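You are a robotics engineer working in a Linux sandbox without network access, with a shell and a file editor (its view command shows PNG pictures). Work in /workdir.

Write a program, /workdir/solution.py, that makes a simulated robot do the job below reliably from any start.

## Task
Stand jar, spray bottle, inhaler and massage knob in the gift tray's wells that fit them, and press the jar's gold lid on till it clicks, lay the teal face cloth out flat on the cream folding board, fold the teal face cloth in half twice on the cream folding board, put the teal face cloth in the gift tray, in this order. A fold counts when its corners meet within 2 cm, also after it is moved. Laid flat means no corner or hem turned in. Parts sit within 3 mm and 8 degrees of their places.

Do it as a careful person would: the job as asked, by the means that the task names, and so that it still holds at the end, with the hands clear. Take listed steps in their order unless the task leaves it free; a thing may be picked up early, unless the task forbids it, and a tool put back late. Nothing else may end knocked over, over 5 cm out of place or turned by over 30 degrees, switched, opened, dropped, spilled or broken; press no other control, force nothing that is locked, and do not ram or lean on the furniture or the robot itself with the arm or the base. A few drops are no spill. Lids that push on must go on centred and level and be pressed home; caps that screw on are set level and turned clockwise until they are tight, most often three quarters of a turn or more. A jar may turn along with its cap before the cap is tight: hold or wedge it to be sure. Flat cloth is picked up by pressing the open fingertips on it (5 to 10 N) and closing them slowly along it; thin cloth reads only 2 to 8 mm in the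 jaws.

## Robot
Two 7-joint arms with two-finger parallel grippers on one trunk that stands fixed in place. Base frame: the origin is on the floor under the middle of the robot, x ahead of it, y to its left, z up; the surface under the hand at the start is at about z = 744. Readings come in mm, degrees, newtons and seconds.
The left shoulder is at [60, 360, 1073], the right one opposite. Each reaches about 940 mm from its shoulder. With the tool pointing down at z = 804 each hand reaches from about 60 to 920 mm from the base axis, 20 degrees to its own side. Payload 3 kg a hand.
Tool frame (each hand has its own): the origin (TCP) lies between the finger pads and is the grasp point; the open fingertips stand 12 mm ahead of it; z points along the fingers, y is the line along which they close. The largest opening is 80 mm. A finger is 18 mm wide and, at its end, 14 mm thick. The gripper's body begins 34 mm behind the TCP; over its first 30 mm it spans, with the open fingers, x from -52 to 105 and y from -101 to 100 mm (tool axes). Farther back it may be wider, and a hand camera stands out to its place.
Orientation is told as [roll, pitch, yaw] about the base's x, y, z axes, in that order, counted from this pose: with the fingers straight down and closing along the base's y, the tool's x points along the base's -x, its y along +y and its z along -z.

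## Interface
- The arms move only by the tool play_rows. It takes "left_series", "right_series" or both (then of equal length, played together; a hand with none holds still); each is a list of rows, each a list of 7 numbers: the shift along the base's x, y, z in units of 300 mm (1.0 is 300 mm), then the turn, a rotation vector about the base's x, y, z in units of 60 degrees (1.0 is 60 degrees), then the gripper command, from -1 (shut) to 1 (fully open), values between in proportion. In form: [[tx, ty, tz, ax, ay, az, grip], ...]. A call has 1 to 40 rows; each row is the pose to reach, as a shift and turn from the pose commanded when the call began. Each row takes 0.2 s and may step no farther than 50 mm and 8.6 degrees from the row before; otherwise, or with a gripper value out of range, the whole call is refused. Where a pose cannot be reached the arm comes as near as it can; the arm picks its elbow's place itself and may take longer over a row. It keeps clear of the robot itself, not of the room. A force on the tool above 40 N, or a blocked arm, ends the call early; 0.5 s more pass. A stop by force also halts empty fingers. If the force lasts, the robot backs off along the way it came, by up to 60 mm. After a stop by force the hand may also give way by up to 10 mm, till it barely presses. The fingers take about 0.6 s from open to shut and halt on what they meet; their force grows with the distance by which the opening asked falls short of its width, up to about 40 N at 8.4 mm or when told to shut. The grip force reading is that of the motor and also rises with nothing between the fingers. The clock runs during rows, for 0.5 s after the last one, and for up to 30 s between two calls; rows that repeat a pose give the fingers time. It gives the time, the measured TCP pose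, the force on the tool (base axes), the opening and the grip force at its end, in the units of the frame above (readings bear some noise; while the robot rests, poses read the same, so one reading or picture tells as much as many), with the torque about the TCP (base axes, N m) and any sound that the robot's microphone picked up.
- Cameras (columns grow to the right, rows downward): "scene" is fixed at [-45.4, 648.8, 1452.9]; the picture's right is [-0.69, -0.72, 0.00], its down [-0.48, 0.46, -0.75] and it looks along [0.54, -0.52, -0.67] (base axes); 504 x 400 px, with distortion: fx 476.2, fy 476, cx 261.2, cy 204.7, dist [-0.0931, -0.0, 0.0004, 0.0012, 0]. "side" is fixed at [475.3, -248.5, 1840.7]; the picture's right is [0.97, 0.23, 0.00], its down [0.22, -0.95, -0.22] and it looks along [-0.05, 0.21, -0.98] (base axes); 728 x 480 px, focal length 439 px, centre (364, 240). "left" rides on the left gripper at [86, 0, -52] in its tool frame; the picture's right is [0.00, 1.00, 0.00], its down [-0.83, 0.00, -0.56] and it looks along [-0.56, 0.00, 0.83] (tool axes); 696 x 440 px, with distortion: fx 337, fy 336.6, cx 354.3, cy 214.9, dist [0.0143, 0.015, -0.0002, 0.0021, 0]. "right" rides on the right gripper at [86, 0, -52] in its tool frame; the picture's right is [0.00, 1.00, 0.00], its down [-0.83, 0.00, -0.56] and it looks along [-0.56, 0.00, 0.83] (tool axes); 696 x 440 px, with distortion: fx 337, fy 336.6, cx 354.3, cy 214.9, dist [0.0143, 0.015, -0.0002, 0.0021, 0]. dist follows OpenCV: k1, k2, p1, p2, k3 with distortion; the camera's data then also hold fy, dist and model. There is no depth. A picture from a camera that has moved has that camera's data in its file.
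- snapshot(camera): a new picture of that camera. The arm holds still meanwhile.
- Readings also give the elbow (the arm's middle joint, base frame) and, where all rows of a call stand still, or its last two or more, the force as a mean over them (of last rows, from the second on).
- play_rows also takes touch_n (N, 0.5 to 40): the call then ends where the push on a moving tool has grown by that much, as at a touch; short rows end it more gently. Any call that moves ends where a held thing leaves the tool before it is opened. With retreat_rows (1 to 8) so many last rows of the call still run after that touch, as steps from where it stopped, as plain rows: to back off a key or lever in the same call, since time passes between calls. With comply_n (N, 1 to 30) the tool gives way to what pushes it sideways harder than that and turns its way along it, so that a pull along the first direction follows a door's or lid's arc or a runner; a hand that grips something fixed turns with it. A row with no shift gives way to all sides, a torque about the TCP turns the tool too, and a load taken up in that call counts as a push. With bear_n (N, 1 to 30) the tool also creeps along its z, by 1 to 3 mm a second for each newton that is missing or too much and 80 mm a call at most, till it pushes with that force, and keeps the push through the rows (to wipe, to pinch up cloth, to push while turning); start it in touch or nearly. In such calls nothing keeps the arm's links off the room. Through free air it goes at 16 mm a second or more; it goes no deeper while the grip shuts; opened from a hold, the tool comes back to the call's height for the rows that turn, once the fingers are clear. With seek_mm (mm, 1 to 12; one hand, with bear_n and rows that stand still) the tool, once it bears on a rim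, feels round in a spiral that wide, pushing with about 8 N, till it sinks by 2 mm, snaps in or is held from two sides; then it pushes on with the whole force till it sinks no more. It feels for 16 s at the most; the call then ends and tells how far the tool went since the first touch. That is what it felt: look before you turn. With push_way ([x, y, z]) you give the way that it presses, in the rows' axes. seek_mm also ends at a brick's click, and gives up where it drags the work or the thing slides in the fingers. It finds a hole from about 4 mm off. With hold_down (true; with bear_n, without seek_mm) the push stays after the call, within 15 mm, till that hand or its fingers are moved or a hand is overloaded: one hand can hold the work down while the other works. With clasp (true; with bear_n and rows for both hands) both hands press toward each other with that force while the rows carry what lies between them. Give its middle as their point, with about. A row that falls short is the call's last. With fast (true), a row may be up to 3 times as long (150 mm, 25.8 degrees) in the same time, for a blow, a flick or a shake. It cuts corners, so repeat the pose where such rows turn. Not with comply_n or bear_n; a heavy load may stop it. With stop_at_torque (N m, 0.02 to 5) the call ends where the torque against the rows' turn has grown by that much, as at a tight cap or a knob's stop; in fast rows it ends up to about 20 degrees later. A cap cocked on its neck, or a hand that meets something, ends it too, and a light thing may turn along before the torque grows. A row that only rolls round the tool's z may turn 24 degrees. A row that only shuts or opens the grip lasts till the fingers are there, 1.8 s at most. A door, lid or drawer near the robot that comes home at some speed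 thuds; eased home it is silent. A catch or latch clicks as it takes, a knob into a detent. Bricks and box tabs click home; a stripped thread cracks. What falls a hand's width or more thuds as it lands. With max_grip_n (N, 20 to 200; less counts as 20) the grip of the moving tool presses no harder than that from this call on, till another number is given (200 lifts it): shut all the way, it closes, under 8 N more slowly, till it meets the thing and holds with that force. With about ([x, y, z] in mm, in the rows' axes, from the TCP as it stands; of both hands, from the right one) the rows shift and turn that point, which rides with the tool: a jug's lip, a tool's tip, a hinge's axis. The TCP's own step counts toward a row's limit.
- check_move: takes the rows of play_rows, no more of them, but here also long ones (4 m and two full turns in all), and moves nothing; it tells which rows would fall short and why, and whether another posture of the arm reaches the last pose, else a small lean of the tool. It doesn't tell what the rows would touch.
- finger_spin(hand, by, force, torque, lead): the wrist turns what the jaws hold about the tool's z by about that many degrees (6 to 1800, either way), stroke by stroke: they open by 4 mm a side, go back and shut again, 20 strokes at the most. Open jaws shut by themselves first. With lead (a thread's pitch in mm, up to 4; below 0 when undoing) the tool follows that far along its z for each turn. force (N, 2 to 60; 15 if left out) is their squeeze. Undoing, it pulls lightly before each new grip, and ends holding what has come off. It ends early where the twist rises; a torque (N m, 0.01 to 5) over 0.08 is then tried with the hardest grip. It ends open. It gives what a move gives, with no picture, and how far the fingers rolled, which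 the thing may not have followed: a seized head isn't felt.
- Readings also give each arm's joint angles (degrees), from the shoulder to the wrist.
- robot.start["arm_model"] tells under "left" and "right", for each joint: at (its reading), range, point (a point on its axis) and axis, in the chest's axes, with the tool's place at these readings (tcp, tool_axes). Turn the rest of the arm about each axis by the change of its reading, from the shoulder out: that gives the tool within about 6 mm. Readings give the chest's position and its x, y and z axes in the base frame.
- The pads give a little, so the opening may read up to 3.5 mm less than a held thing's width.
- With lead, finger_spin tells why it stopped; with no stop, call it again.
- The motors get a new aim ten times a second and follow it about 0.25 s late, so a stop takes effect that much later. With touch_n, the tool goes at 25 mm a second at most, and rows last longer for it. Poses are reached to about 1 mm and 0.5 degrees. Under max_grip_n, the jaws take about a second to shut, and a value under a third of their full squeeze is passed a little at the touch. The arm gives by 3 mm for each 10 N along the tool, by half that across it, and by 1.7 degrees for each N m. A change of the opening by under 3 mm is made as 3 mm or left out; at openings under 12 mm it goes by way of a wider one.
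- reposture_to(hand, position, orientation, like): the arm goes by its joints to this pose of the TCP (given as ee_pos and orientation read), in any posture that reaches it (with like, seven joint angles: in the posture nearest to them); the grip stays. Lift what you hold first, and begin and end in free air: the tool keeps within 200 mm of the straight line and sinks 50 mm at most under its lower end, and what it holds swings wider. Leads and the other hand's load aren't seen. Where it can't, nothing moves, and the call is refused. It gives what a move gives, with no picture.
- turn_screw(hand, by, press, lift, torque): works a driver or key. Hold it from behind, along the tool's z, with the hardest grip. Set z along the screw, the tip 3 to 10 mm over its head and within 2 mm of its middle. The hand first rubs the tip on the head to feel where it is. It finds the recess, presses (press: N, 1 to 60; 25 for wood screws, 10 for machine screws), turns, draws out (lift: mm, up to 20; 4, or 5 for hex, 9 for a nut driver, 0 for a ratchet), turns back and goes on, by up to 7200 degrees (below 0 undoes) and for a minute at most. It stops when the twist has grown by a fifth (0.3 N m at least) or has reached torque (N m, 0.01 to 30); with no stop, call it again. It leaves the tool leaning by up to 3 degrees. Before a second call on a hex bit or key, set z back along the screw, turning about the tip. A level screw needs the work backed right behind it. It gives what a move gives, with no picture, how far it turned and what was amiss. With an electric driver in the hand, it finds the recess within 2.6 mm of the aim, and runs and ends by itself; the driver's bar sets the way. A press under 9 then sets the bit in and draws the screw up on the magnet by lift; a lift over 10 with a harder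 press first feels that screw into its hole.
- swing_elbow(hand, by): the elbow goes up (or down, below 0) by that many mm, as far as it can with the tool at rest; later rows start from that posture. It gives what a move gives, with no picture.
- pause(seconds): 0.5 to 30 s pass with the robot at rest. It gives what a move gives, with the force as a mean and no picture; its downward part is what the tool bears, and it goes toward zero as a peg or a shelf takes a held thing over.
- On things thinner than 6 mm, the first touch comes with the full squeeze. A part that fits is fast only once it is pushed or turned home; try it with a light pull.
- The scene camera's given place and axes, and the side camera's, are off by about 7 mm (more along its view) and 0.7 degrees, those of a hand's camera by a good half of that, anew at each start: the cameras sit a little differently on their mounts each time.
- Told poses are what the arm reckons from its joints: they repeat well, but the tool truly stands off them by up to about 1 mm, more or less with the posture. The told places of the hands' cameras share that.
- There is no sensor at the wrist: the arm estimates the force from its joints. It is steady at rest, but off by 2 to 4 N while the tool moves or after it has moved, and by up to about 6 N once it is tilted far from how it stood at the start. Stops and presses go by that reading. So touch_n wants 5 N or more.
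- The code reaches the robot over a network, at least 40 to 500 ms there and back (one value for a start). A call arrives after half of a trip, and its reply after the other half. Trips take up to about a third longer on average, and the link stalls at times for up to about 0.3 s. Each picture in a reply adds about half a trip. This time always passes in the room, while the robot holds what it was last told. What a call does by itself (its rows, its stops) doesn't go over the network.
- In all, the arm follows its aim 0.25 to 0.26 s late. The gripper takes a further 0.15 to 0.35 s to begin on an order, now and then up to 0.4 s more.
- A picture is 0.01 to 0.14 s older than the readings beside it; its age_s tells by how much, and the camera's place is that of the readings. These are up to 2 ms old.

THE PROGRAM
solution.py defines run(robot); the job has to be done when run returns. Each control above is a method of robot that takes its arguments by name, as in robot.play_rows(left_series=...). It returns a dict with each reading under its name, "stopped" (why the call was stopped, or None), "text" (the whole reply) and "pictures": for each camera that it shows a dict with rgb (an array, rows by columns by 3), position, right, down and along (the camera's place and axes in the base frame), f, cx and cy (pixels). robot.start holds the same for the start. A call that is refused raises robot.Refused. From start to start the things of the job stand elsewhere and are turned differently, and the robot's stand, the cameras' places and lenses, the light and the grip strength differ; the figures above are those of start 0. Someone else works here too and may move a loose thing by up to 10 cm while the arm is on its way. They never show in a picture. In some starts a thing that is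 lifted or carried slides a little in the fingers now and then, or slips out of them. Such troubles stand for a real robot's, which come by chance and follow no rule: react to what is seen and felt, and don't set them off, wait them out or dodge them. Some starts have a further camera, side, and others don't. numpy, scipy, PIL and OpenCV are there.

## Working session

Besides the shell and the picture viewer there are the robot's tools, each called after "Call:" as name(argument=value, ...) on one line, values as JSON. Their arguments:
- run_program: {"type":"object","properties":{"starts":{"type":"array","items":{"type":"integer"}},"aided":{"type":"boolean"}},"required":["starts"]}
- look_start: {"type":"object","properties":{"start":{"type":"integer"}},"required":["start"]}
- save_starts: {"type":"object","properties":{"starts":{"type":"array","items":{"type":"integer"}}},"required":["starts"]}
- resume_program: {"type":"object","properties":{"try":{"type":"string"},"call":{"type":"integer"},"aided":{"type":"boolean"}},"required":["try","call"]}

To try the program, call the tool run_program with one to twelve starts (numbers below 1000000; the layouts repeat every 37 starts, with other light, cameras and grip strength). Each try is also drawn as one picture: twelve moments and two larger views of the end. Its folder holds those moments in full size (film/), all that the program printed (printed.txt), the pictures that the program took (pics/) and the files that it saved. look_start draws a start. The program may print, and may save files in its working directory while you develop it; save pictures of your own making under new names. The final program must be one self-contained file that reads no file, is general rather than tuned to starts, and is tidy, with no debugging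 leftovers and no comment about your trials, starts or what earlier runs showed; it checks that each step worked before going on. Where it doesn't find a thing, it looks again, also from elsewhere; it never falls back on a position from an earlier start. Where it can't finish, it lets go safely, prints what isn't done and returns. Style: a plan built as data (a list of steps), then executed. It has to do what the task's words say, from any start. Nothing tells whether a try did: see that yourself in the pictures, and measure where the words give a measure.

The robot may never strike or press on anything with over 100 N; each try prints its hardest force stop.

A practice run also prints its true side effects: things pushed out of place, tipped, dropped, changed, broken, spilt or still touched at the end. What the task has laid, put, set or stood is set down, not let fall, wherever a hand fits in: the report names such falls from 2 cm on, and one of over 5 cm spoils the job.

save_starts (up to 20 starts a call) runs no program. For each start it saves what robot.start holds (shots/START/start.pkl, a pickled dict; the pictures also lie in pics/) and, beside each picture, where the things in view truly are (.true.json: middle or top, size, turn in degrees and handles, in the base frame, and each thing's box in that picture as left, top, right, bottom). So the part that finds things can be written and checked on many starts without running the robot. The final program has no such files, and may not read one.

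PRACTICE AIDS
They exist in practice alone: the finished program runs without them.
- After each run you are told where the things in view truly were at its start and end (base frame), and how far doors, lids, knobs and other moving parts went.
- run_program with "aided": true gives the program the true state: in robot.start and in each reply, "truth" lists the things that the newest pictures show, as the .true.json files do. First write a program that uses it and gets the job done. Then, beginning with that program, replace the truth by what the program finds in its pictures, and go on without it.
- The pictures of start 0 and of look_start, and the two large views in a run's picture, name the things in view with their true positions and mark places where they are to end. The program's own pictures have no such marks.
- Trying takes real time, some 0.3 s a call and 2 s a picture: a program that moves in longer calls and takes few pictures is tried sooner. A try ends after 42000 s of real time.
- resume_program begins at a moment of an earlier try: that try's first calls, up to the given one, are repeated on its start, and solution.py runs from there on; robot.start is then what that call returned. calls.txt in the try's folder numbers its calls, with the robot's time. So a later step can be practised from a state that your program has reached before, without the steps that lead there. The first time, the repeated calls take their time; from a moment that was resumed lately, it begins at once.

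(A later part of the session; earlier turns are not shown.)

View /workdir/scratch/m.png

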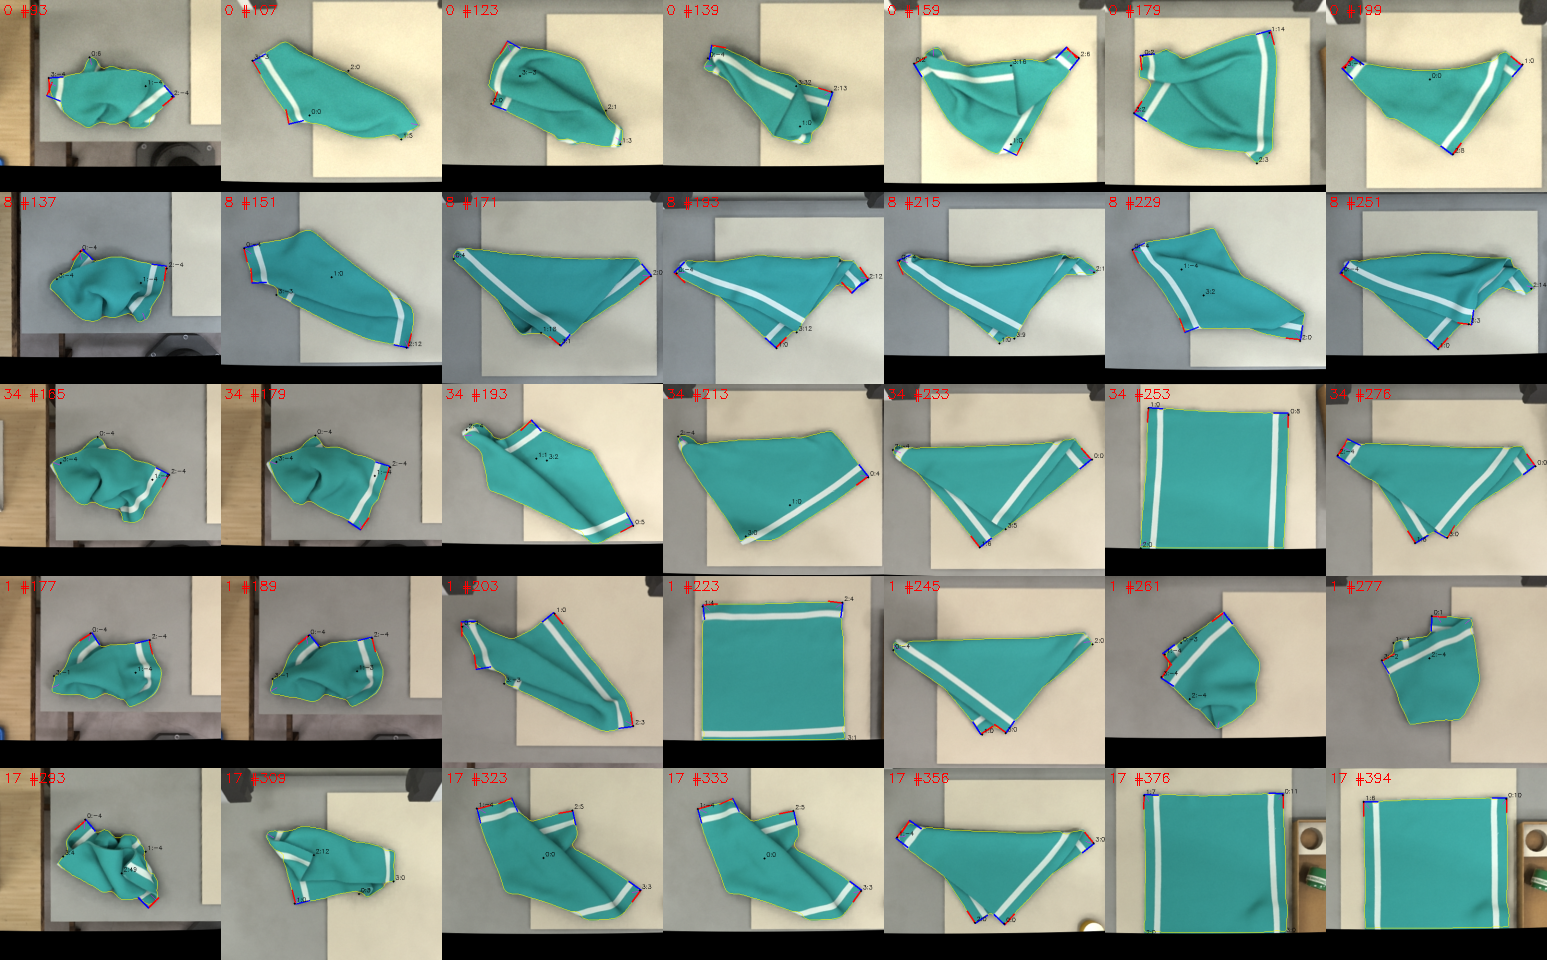

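```bash
cd /workdir; wc -l src/* dev/* tools/*; cat src/10_head.py src/20_view.py
```

```text
    141 src/10_head.py
    273 src/20_view.py
    191 src/30_things.py
    114 src/35_cloth.py
    146 src/40_arms.py
    192 src/50_room.py
    159 src/60_job.py
    248 src/65_rigid.py
    245 src/70_fold.py
     32 src/90_run.py
      0 dev/__pycache__
    114 dev/base.py
     43 dev/clothx.py
     74 dev/debug.py
     21 dev/reachx.py
      6 dev/x.py
      6 tools/build.sh
     23 tools/cl.py
     23 tools/heaps.py
     14 tools/mont.py
     52 tools/off.py
     10 tools/summ.py
   2127 total
"""Pack a gift tray: four things into their wells, the lid onto the jar, and a face cloth
that is spread on the folding board, folded twice and laid into the tray's compartment.

Lengths are in mm, angles in degrees, all in the robot's base frame.
"""
import functools
import itertools
import math
from collections import namedtuple

import cv2
import numpy as np
from scipy import ndimage
from scipy.optimize import least_squares
from scipy.spatial import cKDTree
from scipy.spatial.transform import Rotation

HANDS = ("left", "right")
OTHER = {"left": "right", "right": "left"}
SIDE = {"left": 1, "right": -1}
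UP = np.array([0.0, 0.0, 1.0])

# Measures of the workplace, from the board's middle.
TABLE_Z = 740.0
BOARD_Z = 744.0
BOARD_HALF = 183.0
EDGE_BLOOM = 1.7                            # the bright board looks this much wider
TABLE_LOW, TABLE_HIGH = np.array([-220.0, -475.0]), np.array([220.0, 505.0])
WALL_X = 228.0
KEEP_OUT = (((-170, 605), (230, 1100), 1010), ((-450, 530), (-210, 1100), 830),
            ((15, -1000), (230, -495), 1010), ((-230, -1000), (15, -530), 830))

# Measures of the tray, in its own frame: x along the row of wells, y toward that row.
TRAY_HALF = np.array([103.0, 134.0])
TRAY_WALL = 4.0
TRAY_FLOOR_Z, INSERT_Z, RIM_Z = 744.0, 760.2, 770.0
INSERT_FROM = 65.0
COMPARTMENT, COMPARTMENT_HALF = np.array([0.0, -33.0]), np.array([98.0, 97.0])
WELLS = {"jar": (-69.8, 98.2, 22.5), "spray bottle": (-16.9, 98.2, 15.8),
         "inhaler": (28.1, 98.2, 9.2), "massage knob": (72.1, 98.2, 12.7)}

# Measures of the robot; those of a hand are in its tool frame.
SHOULDER = {"left": np.array([60.0, 360.0, 1073.0]), "right": np.array([60.0, -360.0, 1073.0])}
UPPER_ARM, FOREARM, WRIST_OFFSET, WRIST_BACK = 326.6, 392.8, 88.0, 207.0
CAMERA_SPOT = np.array([86.0, 0.0, -52.0])
CAMERA_TILT = 34.0
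PAD_SPOT = np.array([0.3, 44.8, 1.4])       # the middle of what the camera sees of an open finger's pad
FINGERTIP = 12.0

Pose = namedtuple("Pose", "p R")            # a place and axes (columns)


class Trouble(Exception):
    """A step cannot be completed."""


# ---------------------------------------------------------------- geometry

def first(option):
    return option[0]


def unit(v):
    v = np.asarray(v, float)
    return v / max(np.linalg.norm(v), 1e-9)


def dist(a, b):
    return float(np.linalg.norm(np.subtract(a, b)))


def at_height(xy, z):
    xy = np.asarray(xy, float)[..., :2]
    return np.concatenate([xy, np.full(xy.shape[:-1] + (1,), float(z))], -1)


def heading(v):
    return math.degrees(math.atan2(v[1], v[0]))


def direction(angle):
    return np.array([math.cos(math.radians(angle)), math.sin(math.radians(angle))])


def across(v):
    return np.array([-v[1], v[0]])


def spin(angle):
    return np.column_stack([direction(angle), direction(angle + 90)])


def wrap(angle, period=360.0):
    return (angle + period / 2) % period - period / 2


def ring(n):
    a = np.arange(n) * 2 * math.pi / n
    return np.column_stack([np.cos(a), np.sin(a)])


def disc(radius):
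    return cv2.getStructuringElement(cv2.MORPH_ELLIPSE, (2 * int(radius) + 1,) * 2)


def turn(axis, angle):
    return Rotation.from_rotvec(unit(axis) * math.radians(angle)).as_matrix()


def tool(yaw=0.0, pitch=0.0, roll=0.0):
    """The tool's axes for an orientation; a negative pitch points the fingers ahead."""
    return Rotation.from_euler("xyz", [roll, pitch, yaw], degrees=True).as_matrix() * [-1, 1, -1]


def angles_of(R):
    """Yaw, pitch and roll of the tool's axes."""
    return Rotation.from_matrix(R * [-1, 1, -1]).as_euler("xyz", degrees=True)[::-1]


def shifted(pose, by):
    return Pose(pose.p + by, pose.R)


def between(a, b, share):
    return Pose(a.p + (b.p - a.p) * share, tool(*(angles_of(a.R) * (1 - share) + angles_of(b.R) * share)))


def turn_between(a, b):
    return math.degrees(Rotation.from_matrix(b.R @ a.R.T).magnitude())


def relative(frame, pose):
    return Pose((pose.p - frame.p) @ frame.R, frame.R.T @ pose.R)


def absolute(frame, pose):
    return Pose(frame.p + frame.R @ pose.p, frame.R @ pose.R)


def upright(p):
    return Pose(np.asarray(p, float), np.eye(3))


# ---------------------------------------------------------------- pictures

def colour_of(rgb):
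    """Per pixel the logarithms of red to green, of blue to green and of the brightness."""
    r, g, b = np.moveaxis(np.log(rgb.astype(np.float32) + 8), -1, 0)
    return np.stack([r - g, b - g, (r + g + b) / 3], -1)


def likeness(colour, tint, spread):
    """1 where a colour has this tint, falling to 0 away from it."""
    return np.exp(-0.5 * (((colour[..., :2] - np.float32(tint)) / np.float32(spread)) ** 2).sum(-1))


class View:
    """A picture of a hand's camera. Once that is calibrated, colours are told against the board's cream."""

    def __init__(self, picture, hand_pose, opening):
        self.rgb = np.ascontiguousarray(picture["rgb"], np.uint8)
        self.colour = cv2.GaussianBlur(colour_of(self.rgb), (0, 0), 0.7)
        self.hand = hand_pose
        u, _, vt = np.linalg.svd(np.array([picture[k] for k in ("right", "down", "along")], float).T)
        self.told = Pose(np.array(picture["position"], float), u @ vt)
        self.place, self.axes = self.told
        self.lens = np.array([[picture["f"], 0, picture["cx"]],
                              [0, picture.get("fy", picture["f"]), picture["cy"]], [0, 0, 1.0]])
        self.distortion = np.array(picture.get("dist", [0] * 5), float)
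        self.opening = opening
        self.hide_fingers(6.0)

    def correct(self, offset, mount):
        """Correct the told camera by an offset in the base frame and a shift and turn in its own axes."""
        self.place = self.told.p - offset + self.told.R @ mount[:3]
        self.axes = self.told.R @ Rotation.from_rotvec(np.radians(mount[3:])).as_matrix()

    def tool_point(self, point):
        return self.hand.p + point @ self.hand.R.T

    def project(self, points):
        points = np.asarray(points, float)
        c = (points.reshape(-1, 3) - self.place) @ self.axes
        x, y = np.clip(c[:, :2] / np.maximum(c[:, 2:], 0.01), -1.6, 1.6).T
        k1, k2, p1, p2, k3 = self.distortion
        r2 = x * x + y * y
        gain = 1 + r2 * (k1 + r2 * (k2 + r2 * k3))
        u = x * gain + 2 * p1 * x * y + p2 * (r2 + 2 * x * x)
        v = y * gain + p1 * (r2 + 2 * y * y) + 2 * p2 * x * y
        pixels = np.column_stack([u, v]) * np.diag(self.lens)[:2] + self.lens[:2, 2]
        return pixels.reshape(points.shape[:-1] + (2,))

    def on_plane(self, pixels, z):
        """Where the rays through these pixels meet the height z."""
        flat = cv2.undistortPoints(np.asarray(pixels, float).reshape(-1, 1, 2), self.lens, self.distortion)
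        rays = np.column_stack([flat.reshape(-1, 2), np.ones(len(flat))]) @ self.axes.T
        return self.place[:2] + rays[:, :2] * ((z - self.place[2]) / np.minimum(rays[:, 2:], -1e-3))

    def pixel_size(self, point):
        return dist(point, self.place) / self.lens[0, 0]

    def sample(self, points, image=None):
        """The colours at a 2-D array of points, and where these are in plain sight."""
        pixels = self.project(points).astype(np.float32)
        u, v = pixels[..., 0], pixels[..., 1]
        values = cv2.remap(self.colour if image is None else image, u, v, cv2.INTER_LINEAR)
        hidden = cv2.remap(self.hidden, u, v, cv2.INTER_NEAREST, borderMode=cv2.BORDER_CONSTANT, borderValue=1)
        return values, hidden == 0

    def hide_fingers(self, margin):
        self.hidden = np.ones(self.rgb.shape[:2], np.uint8)
        self.hidden[2:-2, 2:-2] = 0
        sections = ((-margin, FINGERTIP + margin), (14 + margin, FINGERTIP + margin), (-margin, -30), (32, -30))
        for side in (-1, 1):
            corners = np.array([[x, side * (self.opening / 2 + y), z] for x in (-9 - margin, 9 + margin) for y, z in sections])
            hull = cv2.convexHull(np.round(self.project(self.tool_point(corners))).astype(np.int32))
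            cv2.fillConvexPoly(self.hidden, hull, 1)


class Plan:
    """A view redrawn from above at one height: rows run along x, columns along y."""

    def __init__(self, view, low, high, z, step=1.0):
        self.low, self.step = np.array(low, float), step
        self.grid = np.stack(np.meshgrid(np.arange(low[0], high[0], step), np.arange(low[1], high[1], step),
                                         indexing="ij"), -1)
        self.colour, self.seen = view.sample(at_height(self.grid, z))

    def cell(self, xy):
        return (np.asarray(xy, float) - self.low) / self.step

    def place(self, cell):
        return self.low + np.asarray(cell, float) * self.step

    def read(self, image, xy):
        return ndimage.map_coordinates(image, np.moveaxis(self.cell(xy), -1, 0), order=1, mode="constant")


def find_edges(view, points, outward, reach, least):
    """From each point look along `outward` for the steepest fall in brightness.

    Returns the pixels of these edges and which of the points have a clear one.
    """
    offsets = np.linspace(-reach, reach, 49)
    values, seen = view.sample(points[:, None] + outward[:, None] * offsets[:, None], view.rgb.astype(np.float32))
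    level = values.mean(-1)
    fall = -ndimage.gaussian_filter1d(level, 1.5, axis=1, order=1, mode="nearest")
    fall[~ndimage.minimum_filter1d(seen, 11, axis=1)] = 0
    best = np.clip(fall.argmax(1), 1, len(offsets) - 2)
    rows = np.arange(len(points))
    before, peak, after = (fall[rows, best + k] for k in (-1, 0, 1))
    fine = np.clip(0.5 * (before - after) / np.minimum(before - 2 * peak + after, -1e-6), -1, 1)
    offset = (best + fine) * (offsets[1] - offsets[0]) - reach
    inner, outer = level[rows, np.maximum(best - 5, 0)], level[rows, np.minimum(best + 5, len(offsets) - 1)]
    clear = (before > 0) & (after > 0) & (inner - outer > least * inner) & (np.abs(offset) < 0.9 * reach)
    return view.project(points + outward * offset[:, None]), clear


# ---------------------------------------------------------------- the board and the cameras' mounts

def find_board(views):
    """The middle of the bright square, roughly, or None."""
    step, total = 3.0, 0.0
    half = round(BOARD_HALF / step)
    for view in views:
        plan = Plan(view, (100, -600), (1150, 950), BOARD_Z, step)
        clear = ndimage.minimum_filter(plan.seen, 7)
        sides = []
        for axis in (0, 1):
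            rise = np.where(clear, ndimage.gaussian_filter1d(plan.colour[..., 2], 1.5, axis=axis, order=1), 0)
            line = ndimage.uniform_filter1d(rise.clip(-0.04, 0.04), 2 * half, axis=1 - axis) / 0.04
            sides += [np.roll(line, half, axis), -np.roll(line, -half, axis)]
        total = np.maximum(total, np.array(sides))
    score = total.sum(0) + 2 * total.min(0)
    best = np.unravel_index(score.argmax(), score.shape)
    return plan.place(best) if score[best] > 2.0 else None


def board_edges(view, board, reach):
    """Pixels on the board's rim, and the outward direction (degrees from the board's x) of their side."""
    angles = np.repeat([0, 90, 180, 270], 30)
    normals = np.array([direction(board[2] + a) for a in angles])
    along = np.tile(np.linspace(-0.94, 0.94, 30), 4)[:, None] * (normals @ spin(-90))
    points = at_height(board[:2] + BOARD_HALF * (normals + along), BOARD_Z)
    pixels, clear = find_edges(view, points, at_height(normals, 0), reach, 0.08)
    clear &= (normals @ (view.place[:2] - board[:2])) < BOARD_HALF + 20      # no side face in sight
    return pixels[clear], angles[clear]


def find_pads(views):
    """The middles (pixels) of the open fingers' dark pads, which stay put from picture to picture, or None."""
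    level = np.median([view.colour[..., 2] for view in views], 0).astype(np.float32)
    found = []
    for side in (-1, 1):
        u, v = np.round(views[0].project(views[0].tool_point(PAD_SPOT * (1, side, 1)))).astype(int)
        left, top = max(u - 90, 0), v - 100
        window = level[top:v + 100, left:u + 90]
        smooth = cv2.blur(window, (25, 25))
        seed = np.unravel_index(smooth.argmin(), smooth.shape)
        dark = window < (smooth[seed] + np.percentile(window, 60)) / 2
        labels = ndimage.label(cv2.morphologyEx(dark.astype(np.uint8), cv2.MORPH_OPEN, disc(4)))[0]
        rows, columns = np.nonzero((labels == labels[seed]) & (labels > 0))
        if not 2500 < len(rows) < 9000:
            return None
        found.append([left + columns.mean(), top + rows.mean()])
    return np.array(found)


class Camera:
    """A hand camera's mount and colour cast, fitted to its pictures of the board and of its own fingers."""

    def __init__(self, views, middle):
        self.offset = np.median([view.told.p - view.tool_point(CAMERA_SPOT) for view in views], 0)
        pads = find_pads(views)
        expected = np.array([0, 0, 0, 0, 0, 0, *middle, 0, EDGE_BLOOM])
        doubt = np.array([3, 3, 6, 0.35, 0.35, 0.35, 20, 20, 0.5, 0.4])

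        def misfit(values, edges):
            parts = [(values - expected) / doubt]
            for view, (pixels, angles) in zip(views, edges):
                view.correct(self.offset, values[:6])
                if len(pixels):
                    a = np.radians(values[8] + angles)
                    x, y = (view.on_plane(pixels, BOARD_Z) - values[6:8]).T
                    parts.append(x * np.cos(a) + y * np.sin(a) - BOARD_HALF - values[9])
                if pads is not None:
                    parts.append((view.project(view.tool_point(PAD_SPOT * [[1, -1, 1], [1, 1, 1]])) - pads).ravel() / 1.5)
            return np.concatenate(parts)

        values = expected
        for reach in (20.0, 8.0):
            edges = [board_edges(view, values[6:9], reach) for view in views]
            values = least_squares(misfit, values, args=(edges,), loss="soft_l1", f_scale=reach / 8, max_nfev=20).x
            left_over = np.abs(misfit(values, edges))
        self.mount, self.board = values[:6], values[6:8]
        self.fits = pads is not None and len(left_over) > 100 and np.median(left_over) < 0.8
        samples = [view.sample(at_height(self.board + 110 * ring(24), BOARD_Z)[None]) for view in views]
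        self.cream = np.median(np.vstack([values[seen] for values, seen in samples]), 0)

    def adopt(self, view):
        view.correct(self.offset, self.mount)
        view.colour -= self.cream
        view.hide_fingers(2.5)
        return view


# ---------------------------------------------------------------- the tray

WOOD = (0.19, -0.26), (0.07, 0.09)


class Tray(namedtuple("Tray", "middle yaw")):
    def point(self, xy):
        return self.middle + np.asarray(xy, float)[..., :2] @ spin(self.yaw).T

    def local(self, xy):
        return (np.asarray(xy, float)[..., :2] - self.middle) @ spin(self.yaw)

    def well(self, name):
        return at_height(self.point(WELLS[name]), TRAY_FLOOR_Z)


def sight_tray(view, low, high):
    """The tray, roughly, by its brown compartment and rim around the pale insert, or None."""
    step = 4.0
    plan = Plan(view, low - 60, high + 60, INSERT_Z, step)
    on_table = ((plan.grid > low - 10) & (plan.grid < high + 10)).all(-1)
    brown = (likeness(plan.colour, *WOOD) > 0.2) & on_table & plan.seen
    if brown.sum() < 300:
        return None
    pale = (likeness(plan.colour, (0, 0), (0.06, 0.06)) > 0.3) & (plan.colour[..., 2] > np.median(plan.colour[brown, 2]) + 0.25)
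    rows, columns = (slice(max(c.min() - 40, 0), c.max() + 40) for c in np.nonzero(brown))
    maps = [((2.0 * m - 1) * plan.seen)[rows, columns].astype(np.float32) for m in (brown, pale)]
    offsets = np.stack(np.meshgrid(*[np.arange(-48, 49) * step] * 2, indexing="ij"), -1)
    best = (1.0, None)
    for yaw in np.arange(-180, 180, 4.0):
        x, y = np.moveaxis(offsets @ spin(yaw), -1, 0)
        beyond = np.maximum(np.abs(x) - TRAY_HALF[0], np.abs(y) - TRAY_HALF[1])
        solid = np.all([np.hypot(x - u, y - v) > radius for u, v, radius in WELLS.values()], 0)
        insert = (y > INSERT_FROM) & (beyond < -5) & solid
        rim = (y > INSERT_FROM) & (beyond >= -5) & (beyond < 1)
        compartment, around = (y < INSERT_FROM - 4) & (beyond < 0), (beyond > 4) & (beyond < 24)
        patterns = (0.5 * (compartment / compartment.sum() - around / around.sum() + rim / rim.sum()),
                    0.7 * insert / insert.sum())
        score = sum(cv2.filter2D(m, -1, p.astype(np.float32), borderType=cv2.BORDER_CONSTANT) for m, p in zip(maps, patterns))
        if score.max() > best[0]:
            cell = np.unravel_index(score.argmax(), score.shape)
            best = score.max(), Tray(plan.place(np.add(cell, (rows.start, columns.start))), yaw)
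    return best[1]


def fit_wells(view, tray, names):
    """Fit the tray to the rims of these empty wells, the first of them above all. None if that one isn't seen."""
    wells = np.repeat([WELLS[name] for name in names], 36, 0)
    outward = np.tile(ring(36), (len(names), 1))
    weight = np.where(np.arange(len(wells)) < 36, 1.0, 0.5)
    for reach in (9.0, 5.0, 3.0):
        rims = at_height(tray.point(wells) + outward * wells[:, 2:], INSERT_Z)
        pixels, clear = find_edges(view, rims, at_height(-outward, 0), reach, 0.1)
        if clear.sum() < 12:
            return None
        rims, start = view.on_plane(pixels, INSERT_Z), tray

        def moved(change):
            turned = Tray(start.middle, start.yaw + change[2])
            return Tray(start.middle + change[:2] + start.point(wells[0]) - turned.point(wells[0]), turned.yaw)

        def gaps(change):
            return np.linalg.norm(rims - moved(change).point(wells), axis=1) - wells[:, 2]

        change = least_squares(lambda c: np.append((gaps(c) * weight)[clear], c[2] * 0.3), np.zeros(3),
                               loss="cauchy", f_scale=reach / 6, max_nfev=15).x
        tray, hits = moved(change), clear & (np.abs(gaps(change)) < 0.4 + view.pixel_size(tray.well(names[0])))
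    return tray if hits[:36].sum() >= 18 else Nonewc: dev/__pycache__: Is a directory
```

```bash
cd /workdir; cat src/30_things.py src/35_cloth.py
```

```text
# ---------------------------------------------------------------- the round things

def stands(stance):
    return stance.R[2, 2] > 0.95


class Thing:
    """A round thing: its profile (radius, height), the tint that gives it away, and where it is gripped."""

    def __init__(self, name, profile, tint, spread, tinted, grip_height, grip_width):
        self.name, self.tint, self.spread, self.tinted = name, tint, spread, tinted
        self.grip_height, self.grip_width = grip_height, grip_width
        self.profile = np.array(profile, float)
        self.radius, self.height = self.profile.max(0)
        line = np.vstack([[0, 0], self.profile, [0, self.height]])
        length = np.concatenate([[0], np.linalg.norm(np.diff(line, axis=0), axis=1).cumsum()])
        steps = np.arange(0, length[-1], 0.05)
        line = ndimage.gaussian_filter1d([np.interp(steps, length, c) for c in line.T], 12, mode="nearest")
        dr, dz = np.gradient(line, axis=1)
        slope = np.unwrap(np.arctan2(-dr, dz))
        progress = steps / 1.5 + np.concatenate([[0], np.abs(np.diff(slope)).cumsum()]) / 0.12
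        keep = np.unique(progress.astype(int), return_index=True)[1]
        self.surface = self.revolve(*line[:, keep])
        self.normals = self.revolve(np.cos(slope[keep]), np.sin(slope[keep]))

    @staticmethod
    def revolve(r, z, count=72):
        return np.dstack([r[:, None, None] * ring(count), np.repeat(z[:, None], count, 1)])

    def lying(self, xy, floor, yaw):
        """Its stance on its side, with the foot's middle over xy and the top pointing that way."""
        upper = self.profile[self.profile[:, 1] > self.height / 2]
        foot, (head, length) = self.profile[1, 0], upper[upper[:, 0].argmax()]
        slope = math.degrees(math.atan2(max(head - foot, 0), length))
        return Pose(at_height(xy, floor + foot), turn(UP, yaw) @ turn((0, 1, 0), 90 - slope))

    def blocks(self, stance):
        """Columns that cover it."""
        radii = np.maximum.accumulate(self.profile[::-1, 0])[::-1]
        if stands(stance):
            return [Block(*stance.p[:2], 0, 0, 0, r, stance.p[2] + z) for r, z in zip(radii[:-1], self.profile[1:, 1])]
        centres = stance.p + np.linspace(0.1, 0.9, 5)[:, None] * self.height * stance.R[:, 2]
        return [Block(x, y, 0, 0, 0, self.radius, z + self.radius) for x, y, z in centres]

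    def hull(self, stance):
        return self.revolve(*self.profile.T, 8).reshape(-1, 3) @ stance.R.T + stance.p

    def shadow(self, view, stance, mask):
        """Fill the pixels that the thing covers."""
        rings = self.revolve(*self.profile.T, 24) @ stance.R.T + stance.p
        pixels = np.round(view.project(rings) * 16).astype(np.int32)
        for a, b in zip(pixels, pixels[1:]):
            cv2.fillConvexPoly(mask, cv2.convexHull(np.vstack([a, b])), 1, shift=4)
        return mask

    def outline(self, view, stance, lowest):
        """The surface points on the thing's outline in this view, above a height, with their normals."""
        points, normals = self.surface @ stance.R.T + stance.p, self.normals @ stance.R.T
        facing = ((points - view.place) * normals).sum(-1) < 0
        rim = facing != np.roll(facing, 1, 1)
        rim[1:] |= facing[1:] != facing[:-1]
        rim &= points[..., 2] > lowest
        points, normals = points[rim], normals[rim]
        pixel = view.pixel_size(stance.p)
        own = self.shadow(view, stance, np.zeros_like(view.hidden))
        free = view.sample((points + normals * 2.5 * pixel)[None], own)[0][0] == 0
        return points[free], normals[free]

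    def marks(self, view, stance):
        """Points of its tinted part that face the camera."""
        low, high = self.tinted
        points, normals = self.surface[:, ::4] @ stance.R.T + stance.p, self.normals[:, ::4] @ stance.R.T
        rays = view.place - points
        facing = (rays * normals).sum(-1) > 0.3 * np.linalg.norm(rays, axis=-1)
        heights = self.surface[:, ::4, 2]
        return points[facing & (heights >= low) & (heights <= high)]


JAR = Thing("jar", [(20.8, 0), (22, 1.5), (22, 28), (20.5, 30), (18.7, 30.5), (18.7, 38)],
            (0.02, -0.42), (0.06, 0.07), (37.9, 38), 43.0, 37.4)
BOTTLE = Thing("spray bottle", [(13, 0), (15, 2.5), (15, 33), (13.5, 38), (10, 42), (10, 55.5), (7.5, 56.5),
                                (7.5, 76), (6, 78)], (-0.75, -0.78), (0.2, 0.2), (44, 78), 52.0, 20.0)
INHALER = Thing("inhaler", [(7.6, 0), (8.4, 1), (8.4, 52), (7.4, 59), (4.3, 65.5)],
                (0.99, 0.0), (0.3, 0.2), (1, 15), 51.0, 16.8)
KNOB = Thing("massage knob", [(11.3, 0), (12, 1.5), (12, 19), (9.9, 25), (9.4, 33.5), (15.3, 39.3), (18.3, 42.3),
                              (18.6, 46), (17.2, 50), (14.4, 54), (8.8, 57), (3, 58)],
             (0.18, -0.24), (0.06, 0.07), (2, 58), 49.0, 37.0)
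LID = Thing("gold lid", [(21.7, 0), (22, 0.5), (22, 14), (20, 16)], (0.16, -0.76), (0.1, 0.16), (6, 16), 19.0, 44.0)
THINGS = (JAR, BOTTLE, INHALER, KNOB, LID)


def colour_edges(view, points, normals, reach):
    """How far along each normal the colour changes most sharply, and how sharp that is."""
    offsets = np.linspace(-reach, reach, 41)
    values, seen = view.sample(points[:, None] + normals[:, None] * offsets[:, None])
    step = offsets[1] - offsets[0]
    pixel = view.pixel_size(points.mean(0))
    change = ndimage.gaussian_filter1d(values * np.float32([2, 2, 1]), max(1.0, 0.5 * pixel / step), axis=1,
                                       order=1, mode="nearest")
    sharp = np.linalg.norm(change, axis=-1) * pixel / step * seen.all(1)[:, None]
    sharp = np.minimum(sharp, 0.15) + 0.1 * sharp
    best = (sharp * np.exp(-0.3 * (offsets / reach) ** 2)).argmax(1)
    return offsets[best], np.where((best > 1) & (best < len(offsets) - 2), sharp.max(1), 0)


def fit_outline(view, thing, stance, ways, reaches=(6.0, 3.0, 2.0), lowest=0.0):
    """Move a stance along `ways` (rows of shift and turn vector) till the outline lies on the picture's edges.

    Returns the stance and the share of the outline that found its edge.
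    """
    share = 0.0
    for reach in reaches:
        points, normals = thing.outline(view, stance, lowest)
        if len(points) < 20:
            return stance, 0.0
        offsets, sharp = colour_edges(view, points, normals, reach)
        effect = np.hstack([normals, np.cross(points - stance.p, normals)]) @ ways.T
        amount = np.zeros(len(ways))
        for tolerance in (reach, reach / 2, reach / 4, reach / 5):
            weight = np.minimum(sharp / 0.06, 1) / (1 + ((offsets - effect @ amount) / tolerance) ** 2) ** 2
            amount = np.linalg.solve((effect.T * weight) @ effect + 0.5 * np.eye(len(ways)), (effect.T * weight) @ offsets)
        move = amount @ ways
        stance = Pose(stance.p + move[:3], Rotation.from_rotvec(move[3:]).as_matrix() @ stance.R)
        pixel = view.pixel_size(stance.p)
        in_sight = view.sample(points[None])[1][0]
        hits = (sharp > 0.025) & (np.abs(offsets - effect @ amount) < 0.8 + pixel)
        share = hits.sum() / max(in_sight.sum(), 0.4 * len(points))
    return stance, share


SLIDING = np.eye(6)[:2]
SWIVELLING = np.vstack([SLIDING, [0, 0, 0, 0, 0, 0.03]])


def tint_match(view, thing, stance):
    """How much of the thing's tinted part shows its tint."""
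    points = thing.marks(view, stance)
    if not len(points):
        return 0.0
    values, seen = view.sample(points[None])
    return float((likeness(values, thing.tint, thing.spread)[seen] > 0.3).sum() / max(seen.sum(), 0.4 * len(points)))


def blobs(view, thing):
    """The middles (pixels) and areas (pixels) of the patches with the thing's tint, the largest first."""
    mask = (likeness(view.colour, thing.tint, thing.spread) > 0.3) & (view.hidden == 0)
    mask = cv2.morphologyEx(mask.astype(np.uint8), cv2.MORPH_OPEN, np.ones((2, 2), np.uint8))
    _, _, stats, middles = cv2.connectedComponentsWithStats(mask)
    return sorted(((m, a) for m, a in zip(middles[1:], stats[1:, cv2.CC_STAT_AREA]) if a >= 15), key=lambda b: -b[1])


def confirm(view, thing, stance, ways=SLIDING, reaches=(6.0, 3.0, 2.0)):
    """The stance fitted to the picture if the thing is there, with how well it matches; else None."""
    stance, share = fit_outline(view, thing, stance, ways, reaches)
    tinted = tint_match(view, thing, stance)
    return (share * tinted, stance) if share > 0.7 and tinted > 0.35 else None


def find_standing(view, thing, floor_at):
    """Where the thing stands upright in this view, or None. `floor_at` gives the height of a place, or None."""
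    found = []
    for middle, area in blobs(view, thing)[:25]:
        xy = view.on_plane(middle, TABLE_Z + np.mean(thing.tinted))[0]
        floor = floor_at(xy)
        marks = [] if floor is None else thing.marks(view, upright([*xy, floor]))
        if len(marks) < 5:
            continue
        hull = cv2.convexHull(view.project(marks).astype(np.float32))
        if 0.25 < area / max(cv2.contourArea(hull), 1.0) < 3.0:
            height = marks[:, 2].mean()
            xy = xy + view.on_plane(middle, height)[0] - view.on_plane(hull.mean(0), height)[0]
            found.append(confirm(view, thing, upright([*xy, floor])))
    return max(filter(None, found), key=first, default=(0, None))[1]


def find_lying(view, thing, floor_at):
    """Where the thing lies on its side in this view, or None."""
    found = []
    for middle, area in blobs(view, thing)[:6]:
        xy = view.on_plane(middle, TABLE_Z + thing.radius)[0]
        floor = floor_at(xy)
        if floor is None or area * view.pixel_size(at_height(xy, floor)) ** 2 > 3 * thing.radius * thing.height:
            continue
        xy = view.on_plane(middle, floor + thing.profile[1, 0])[0]
        for yaw in range(0, 360, 15):
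            stance = thing.lying(xy - np.mean(thing.tinted) * direction(yaw), floor, yaw)
            if tint_match(view, thing, stance) > 0.3:
                found.append(confirm(view, thing, stance, SWIVELLING, (7.0, 4.0, 2.0)))
    return max(filter(None, found), key=first, default=(0, None))[1]


# ---------------------------------------------------------------- the cloth

CLOTH_SIDE = 280.0
CLOTH_Z = 748.0
STRIPE = (18.0, 30.0)       # from the striped hem
TEAL = (-0.96, 0.08), (0.36, 0.22)

Corner = namedtuple("Corner", "tip hems")       # the directions of the striped hem and of the plain one
Pinch = namedtuple("Pinch", "edge inward")      # a point of the outline, and the direction into the cloth


def corner_parts(hems, step):
    """The patches round a corner with these hems, as weights: two of teal, one of the stripe, two beside the cloth."""
    half = round(48 / step)
    offsets = np.stack(np.meshgrid(*[np.arange(-half, half + 1) * step] * 2, indexing="ij"), -1)
    along, inward = np.moveaxis(offsets @ hems.T, -1, 0)
    near = (along > 3) & (along < 24)
    parts = (near & (inward > 3) & (inward < STRIPE[0] - 3), near & (inward > STRIPE[1] + 3) & (inward < STRIPE[1] + 9),
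             near & (inward > STRIPE[0] + 3) & (inward < STRIPE[1] - 3),
             (along > -8) & (along < -2.5) & (inward > -6) & (inward < 32),
             (inward > -8) & (inward < -2.5) & (along > -6) & (along < 24))
    return [np.float32(part / part.sum()) for part in parts]


class Cloth:
    """The cloth as a picture shows it from above."""

    def __init__(self, plan, teal, shape):
        self.plan, self.teal, self.shape = plan, teal, shape
        contour = max(cv2.findContours(shape.astype(np.uint8), cv2.RETR_EXTERNAL, cv2.CHAIN_APPROX_NONE)[0], key=len)
        self.outline = ndimage.gaussian_filter1d(plan.place(contour[:, 0, ::-1]), 1.5, axis=0, mode="wrap")
        self.area = shape.sum() * plan.step ** 2
        self.middle = plan.grid[shape].mean(0)
        self.whole = not (ndimage.binary_dilation(shape, iterations=4) & ~plan.seen).any()

    def corners(self):
        """The corners that lie free, known by their right angle and the end of a stripe."""
        rows, columns = (slice(max(c.min() - 35, 0), c.max() + 35) for c in np.nonzero(self.shape))
        shapes = [np.array([direction(a), side * across(direction(a))]) for a in range(0, 360, 6) for side in (-1, 1)]
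        beside = self.plan.seen & ~self.shape
        maps = [np.float32(m[rows, columns]) for m in (self.teal, self.teal, self.shape & ~self.teal, beside, beside)]
        scores = np.array([np.prod([cv2.filter2D(m, -1, part, borderType=cv2.BORDER_CONSTANT)
                                    for m, part in zip(maps, corner_parts(hems, self.plan.step))], 0) for hems in shapes])
        found = []
        for _ in range(6):
            best, row, column = np.unravel_index(scores.argmax(), scores.shape)
            if scores[best, row, column] < 0.85:
                break
            top, left = max(row - 12, 0), max(column - 12, 0)
            window = scores[:, top:row + 13, left:column + 13]
            alike, down, right = np.nonzero(window > scores[best, row, column] - 0.04)
            tip = self.plan.place([rows.start + top + down.mean(), columns.start + left + right.mean()])
            found.append(Corner(tip, np.array([unit(hem) for hem in np.mean([shapes[k] for k in alike], 0)])))
            window[:] = 0
        return found

    def covers(self, points):
        return self.plan.read(self.shape.astype(np.float32), points) > 0.5

    def pinch_near(self, xy):
        """The pinch at the point of the outline that is nearest to xy."""
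        edge = self.outline[np.linalg.norm(self.outline - xy, axis=1).argmin()]
        around = edge + 25 * ring(36)
        return Pinch(edge, unit((around[self.covers(around)] - edge).sum(0)))

    def bulges(self):
        """Pinches where the outline juts out, the sharpest first."""
        filled = self.covers(self.outline[:, None] + 30 * ring(36)).mean(1) - np.linalg.norm(self.outline - self.middle, axis=1) / 1500
        peaks = np.nonzero(filled == ndimage.minimum_filter1d(filled, 45, mode="wrap"))[0]
        return [self.pinch_near(self.outline[k]) for k in sorted(peaks, key=lambda k: filled[k])]

    def hem_run(self, corner, hem):
        """How far one of a corner's hems runs on in the open, about straight."""
        for length in range(30, 140, 5):
            point = corner.tip + length * corner.hems[hem]
            pinch = self.pinch_near(point)
            if dist(pinch.edge, point) > 3 + 0.1 * length or pinch.inward @ corner.hems[1 - hem] < 0.85:
                break
        return length

    def box(self, ahead):
        """The corners of the smallest rectangle round the cloth: near right, far right, far left, near left."""
        points = cv2.boxPoints(cv2.minAreaRect(self.outline.astype(np.float32))).astype(float)
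        along = max((unit(b - a) for a, b in zip(points, np.roll(points, 1, 0))), key=lambda side: side @ ahead)
        return np.array([max(points, key=lambda p: p @ (x * along + y * across(along))) for x, y in ((-1, -1), (1, -1), (1, 1), (-1, 1))])

    def square(self):
        """The tips of the four corners, ordered as those of the box, if the cloth lies flat; else None."""
        if len(self.corners) != 4:
            return None
        tips = np.array([min((corner.tip for corner in self.corners), key=lambda tip: dist(tip, p)) for p in self.box((1, 0))])
        sides = np.linalg.norm(tips - np.roll(tips, 1, 0), axis=1)
        diagonals = np.linalg.norm(tips[:2] - tips[2:], axis=1) / math.sqrt(2)
        inside = tips + 12 * np.array([unit(tips.mean(0) - tip) for tip in tips])
        filled = self.covers(np.linspace(inside, np.roll(inside, 1, 0), 40)).all()
        return tips if filled and min(*sides, *diagonals) > CLOTH_SIDE - 10 else None

    def blocks(self):
        """Columns as high as the cloth may be heaped."""
        depth = ndimage.distance_transform_edt(self.shape)[::20, ::20] * self.plan.step
        return [Block(*xy, 0, 0, 0, 20, TABLE_Z + min(25 + 1.3 * d, 80), True)
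                for xy, d in zip(self.plan.grid[::20, ::20][depth > 6], depth[depth > 6])]


def sight_cloth(view, low, high, z=CLOTH_Z):
    """The largest patch of the cloth that the view shows between these bounds, or None."""
    plan = Plan(view, low, high, z, 1.5)
    teal = ndimage.binary_opening((likeness(plan.colour, *TEAL) > 0.3) & plan.seen, iterations=1)
    labels, count = ndimage.label(ndimage.binary_fill_holes(cv2.morphologyEx(teal.astype(np.uint8), cv2.MORPH_CLOSE, disc(8))))
    areas = np.bincount(labels.ravel(), minlength=2)[1:] * plan.step ** 2
    return Cloth(plan, teal, labels == areas.argmax() + 1) if areas.max() > 2500 else None
```

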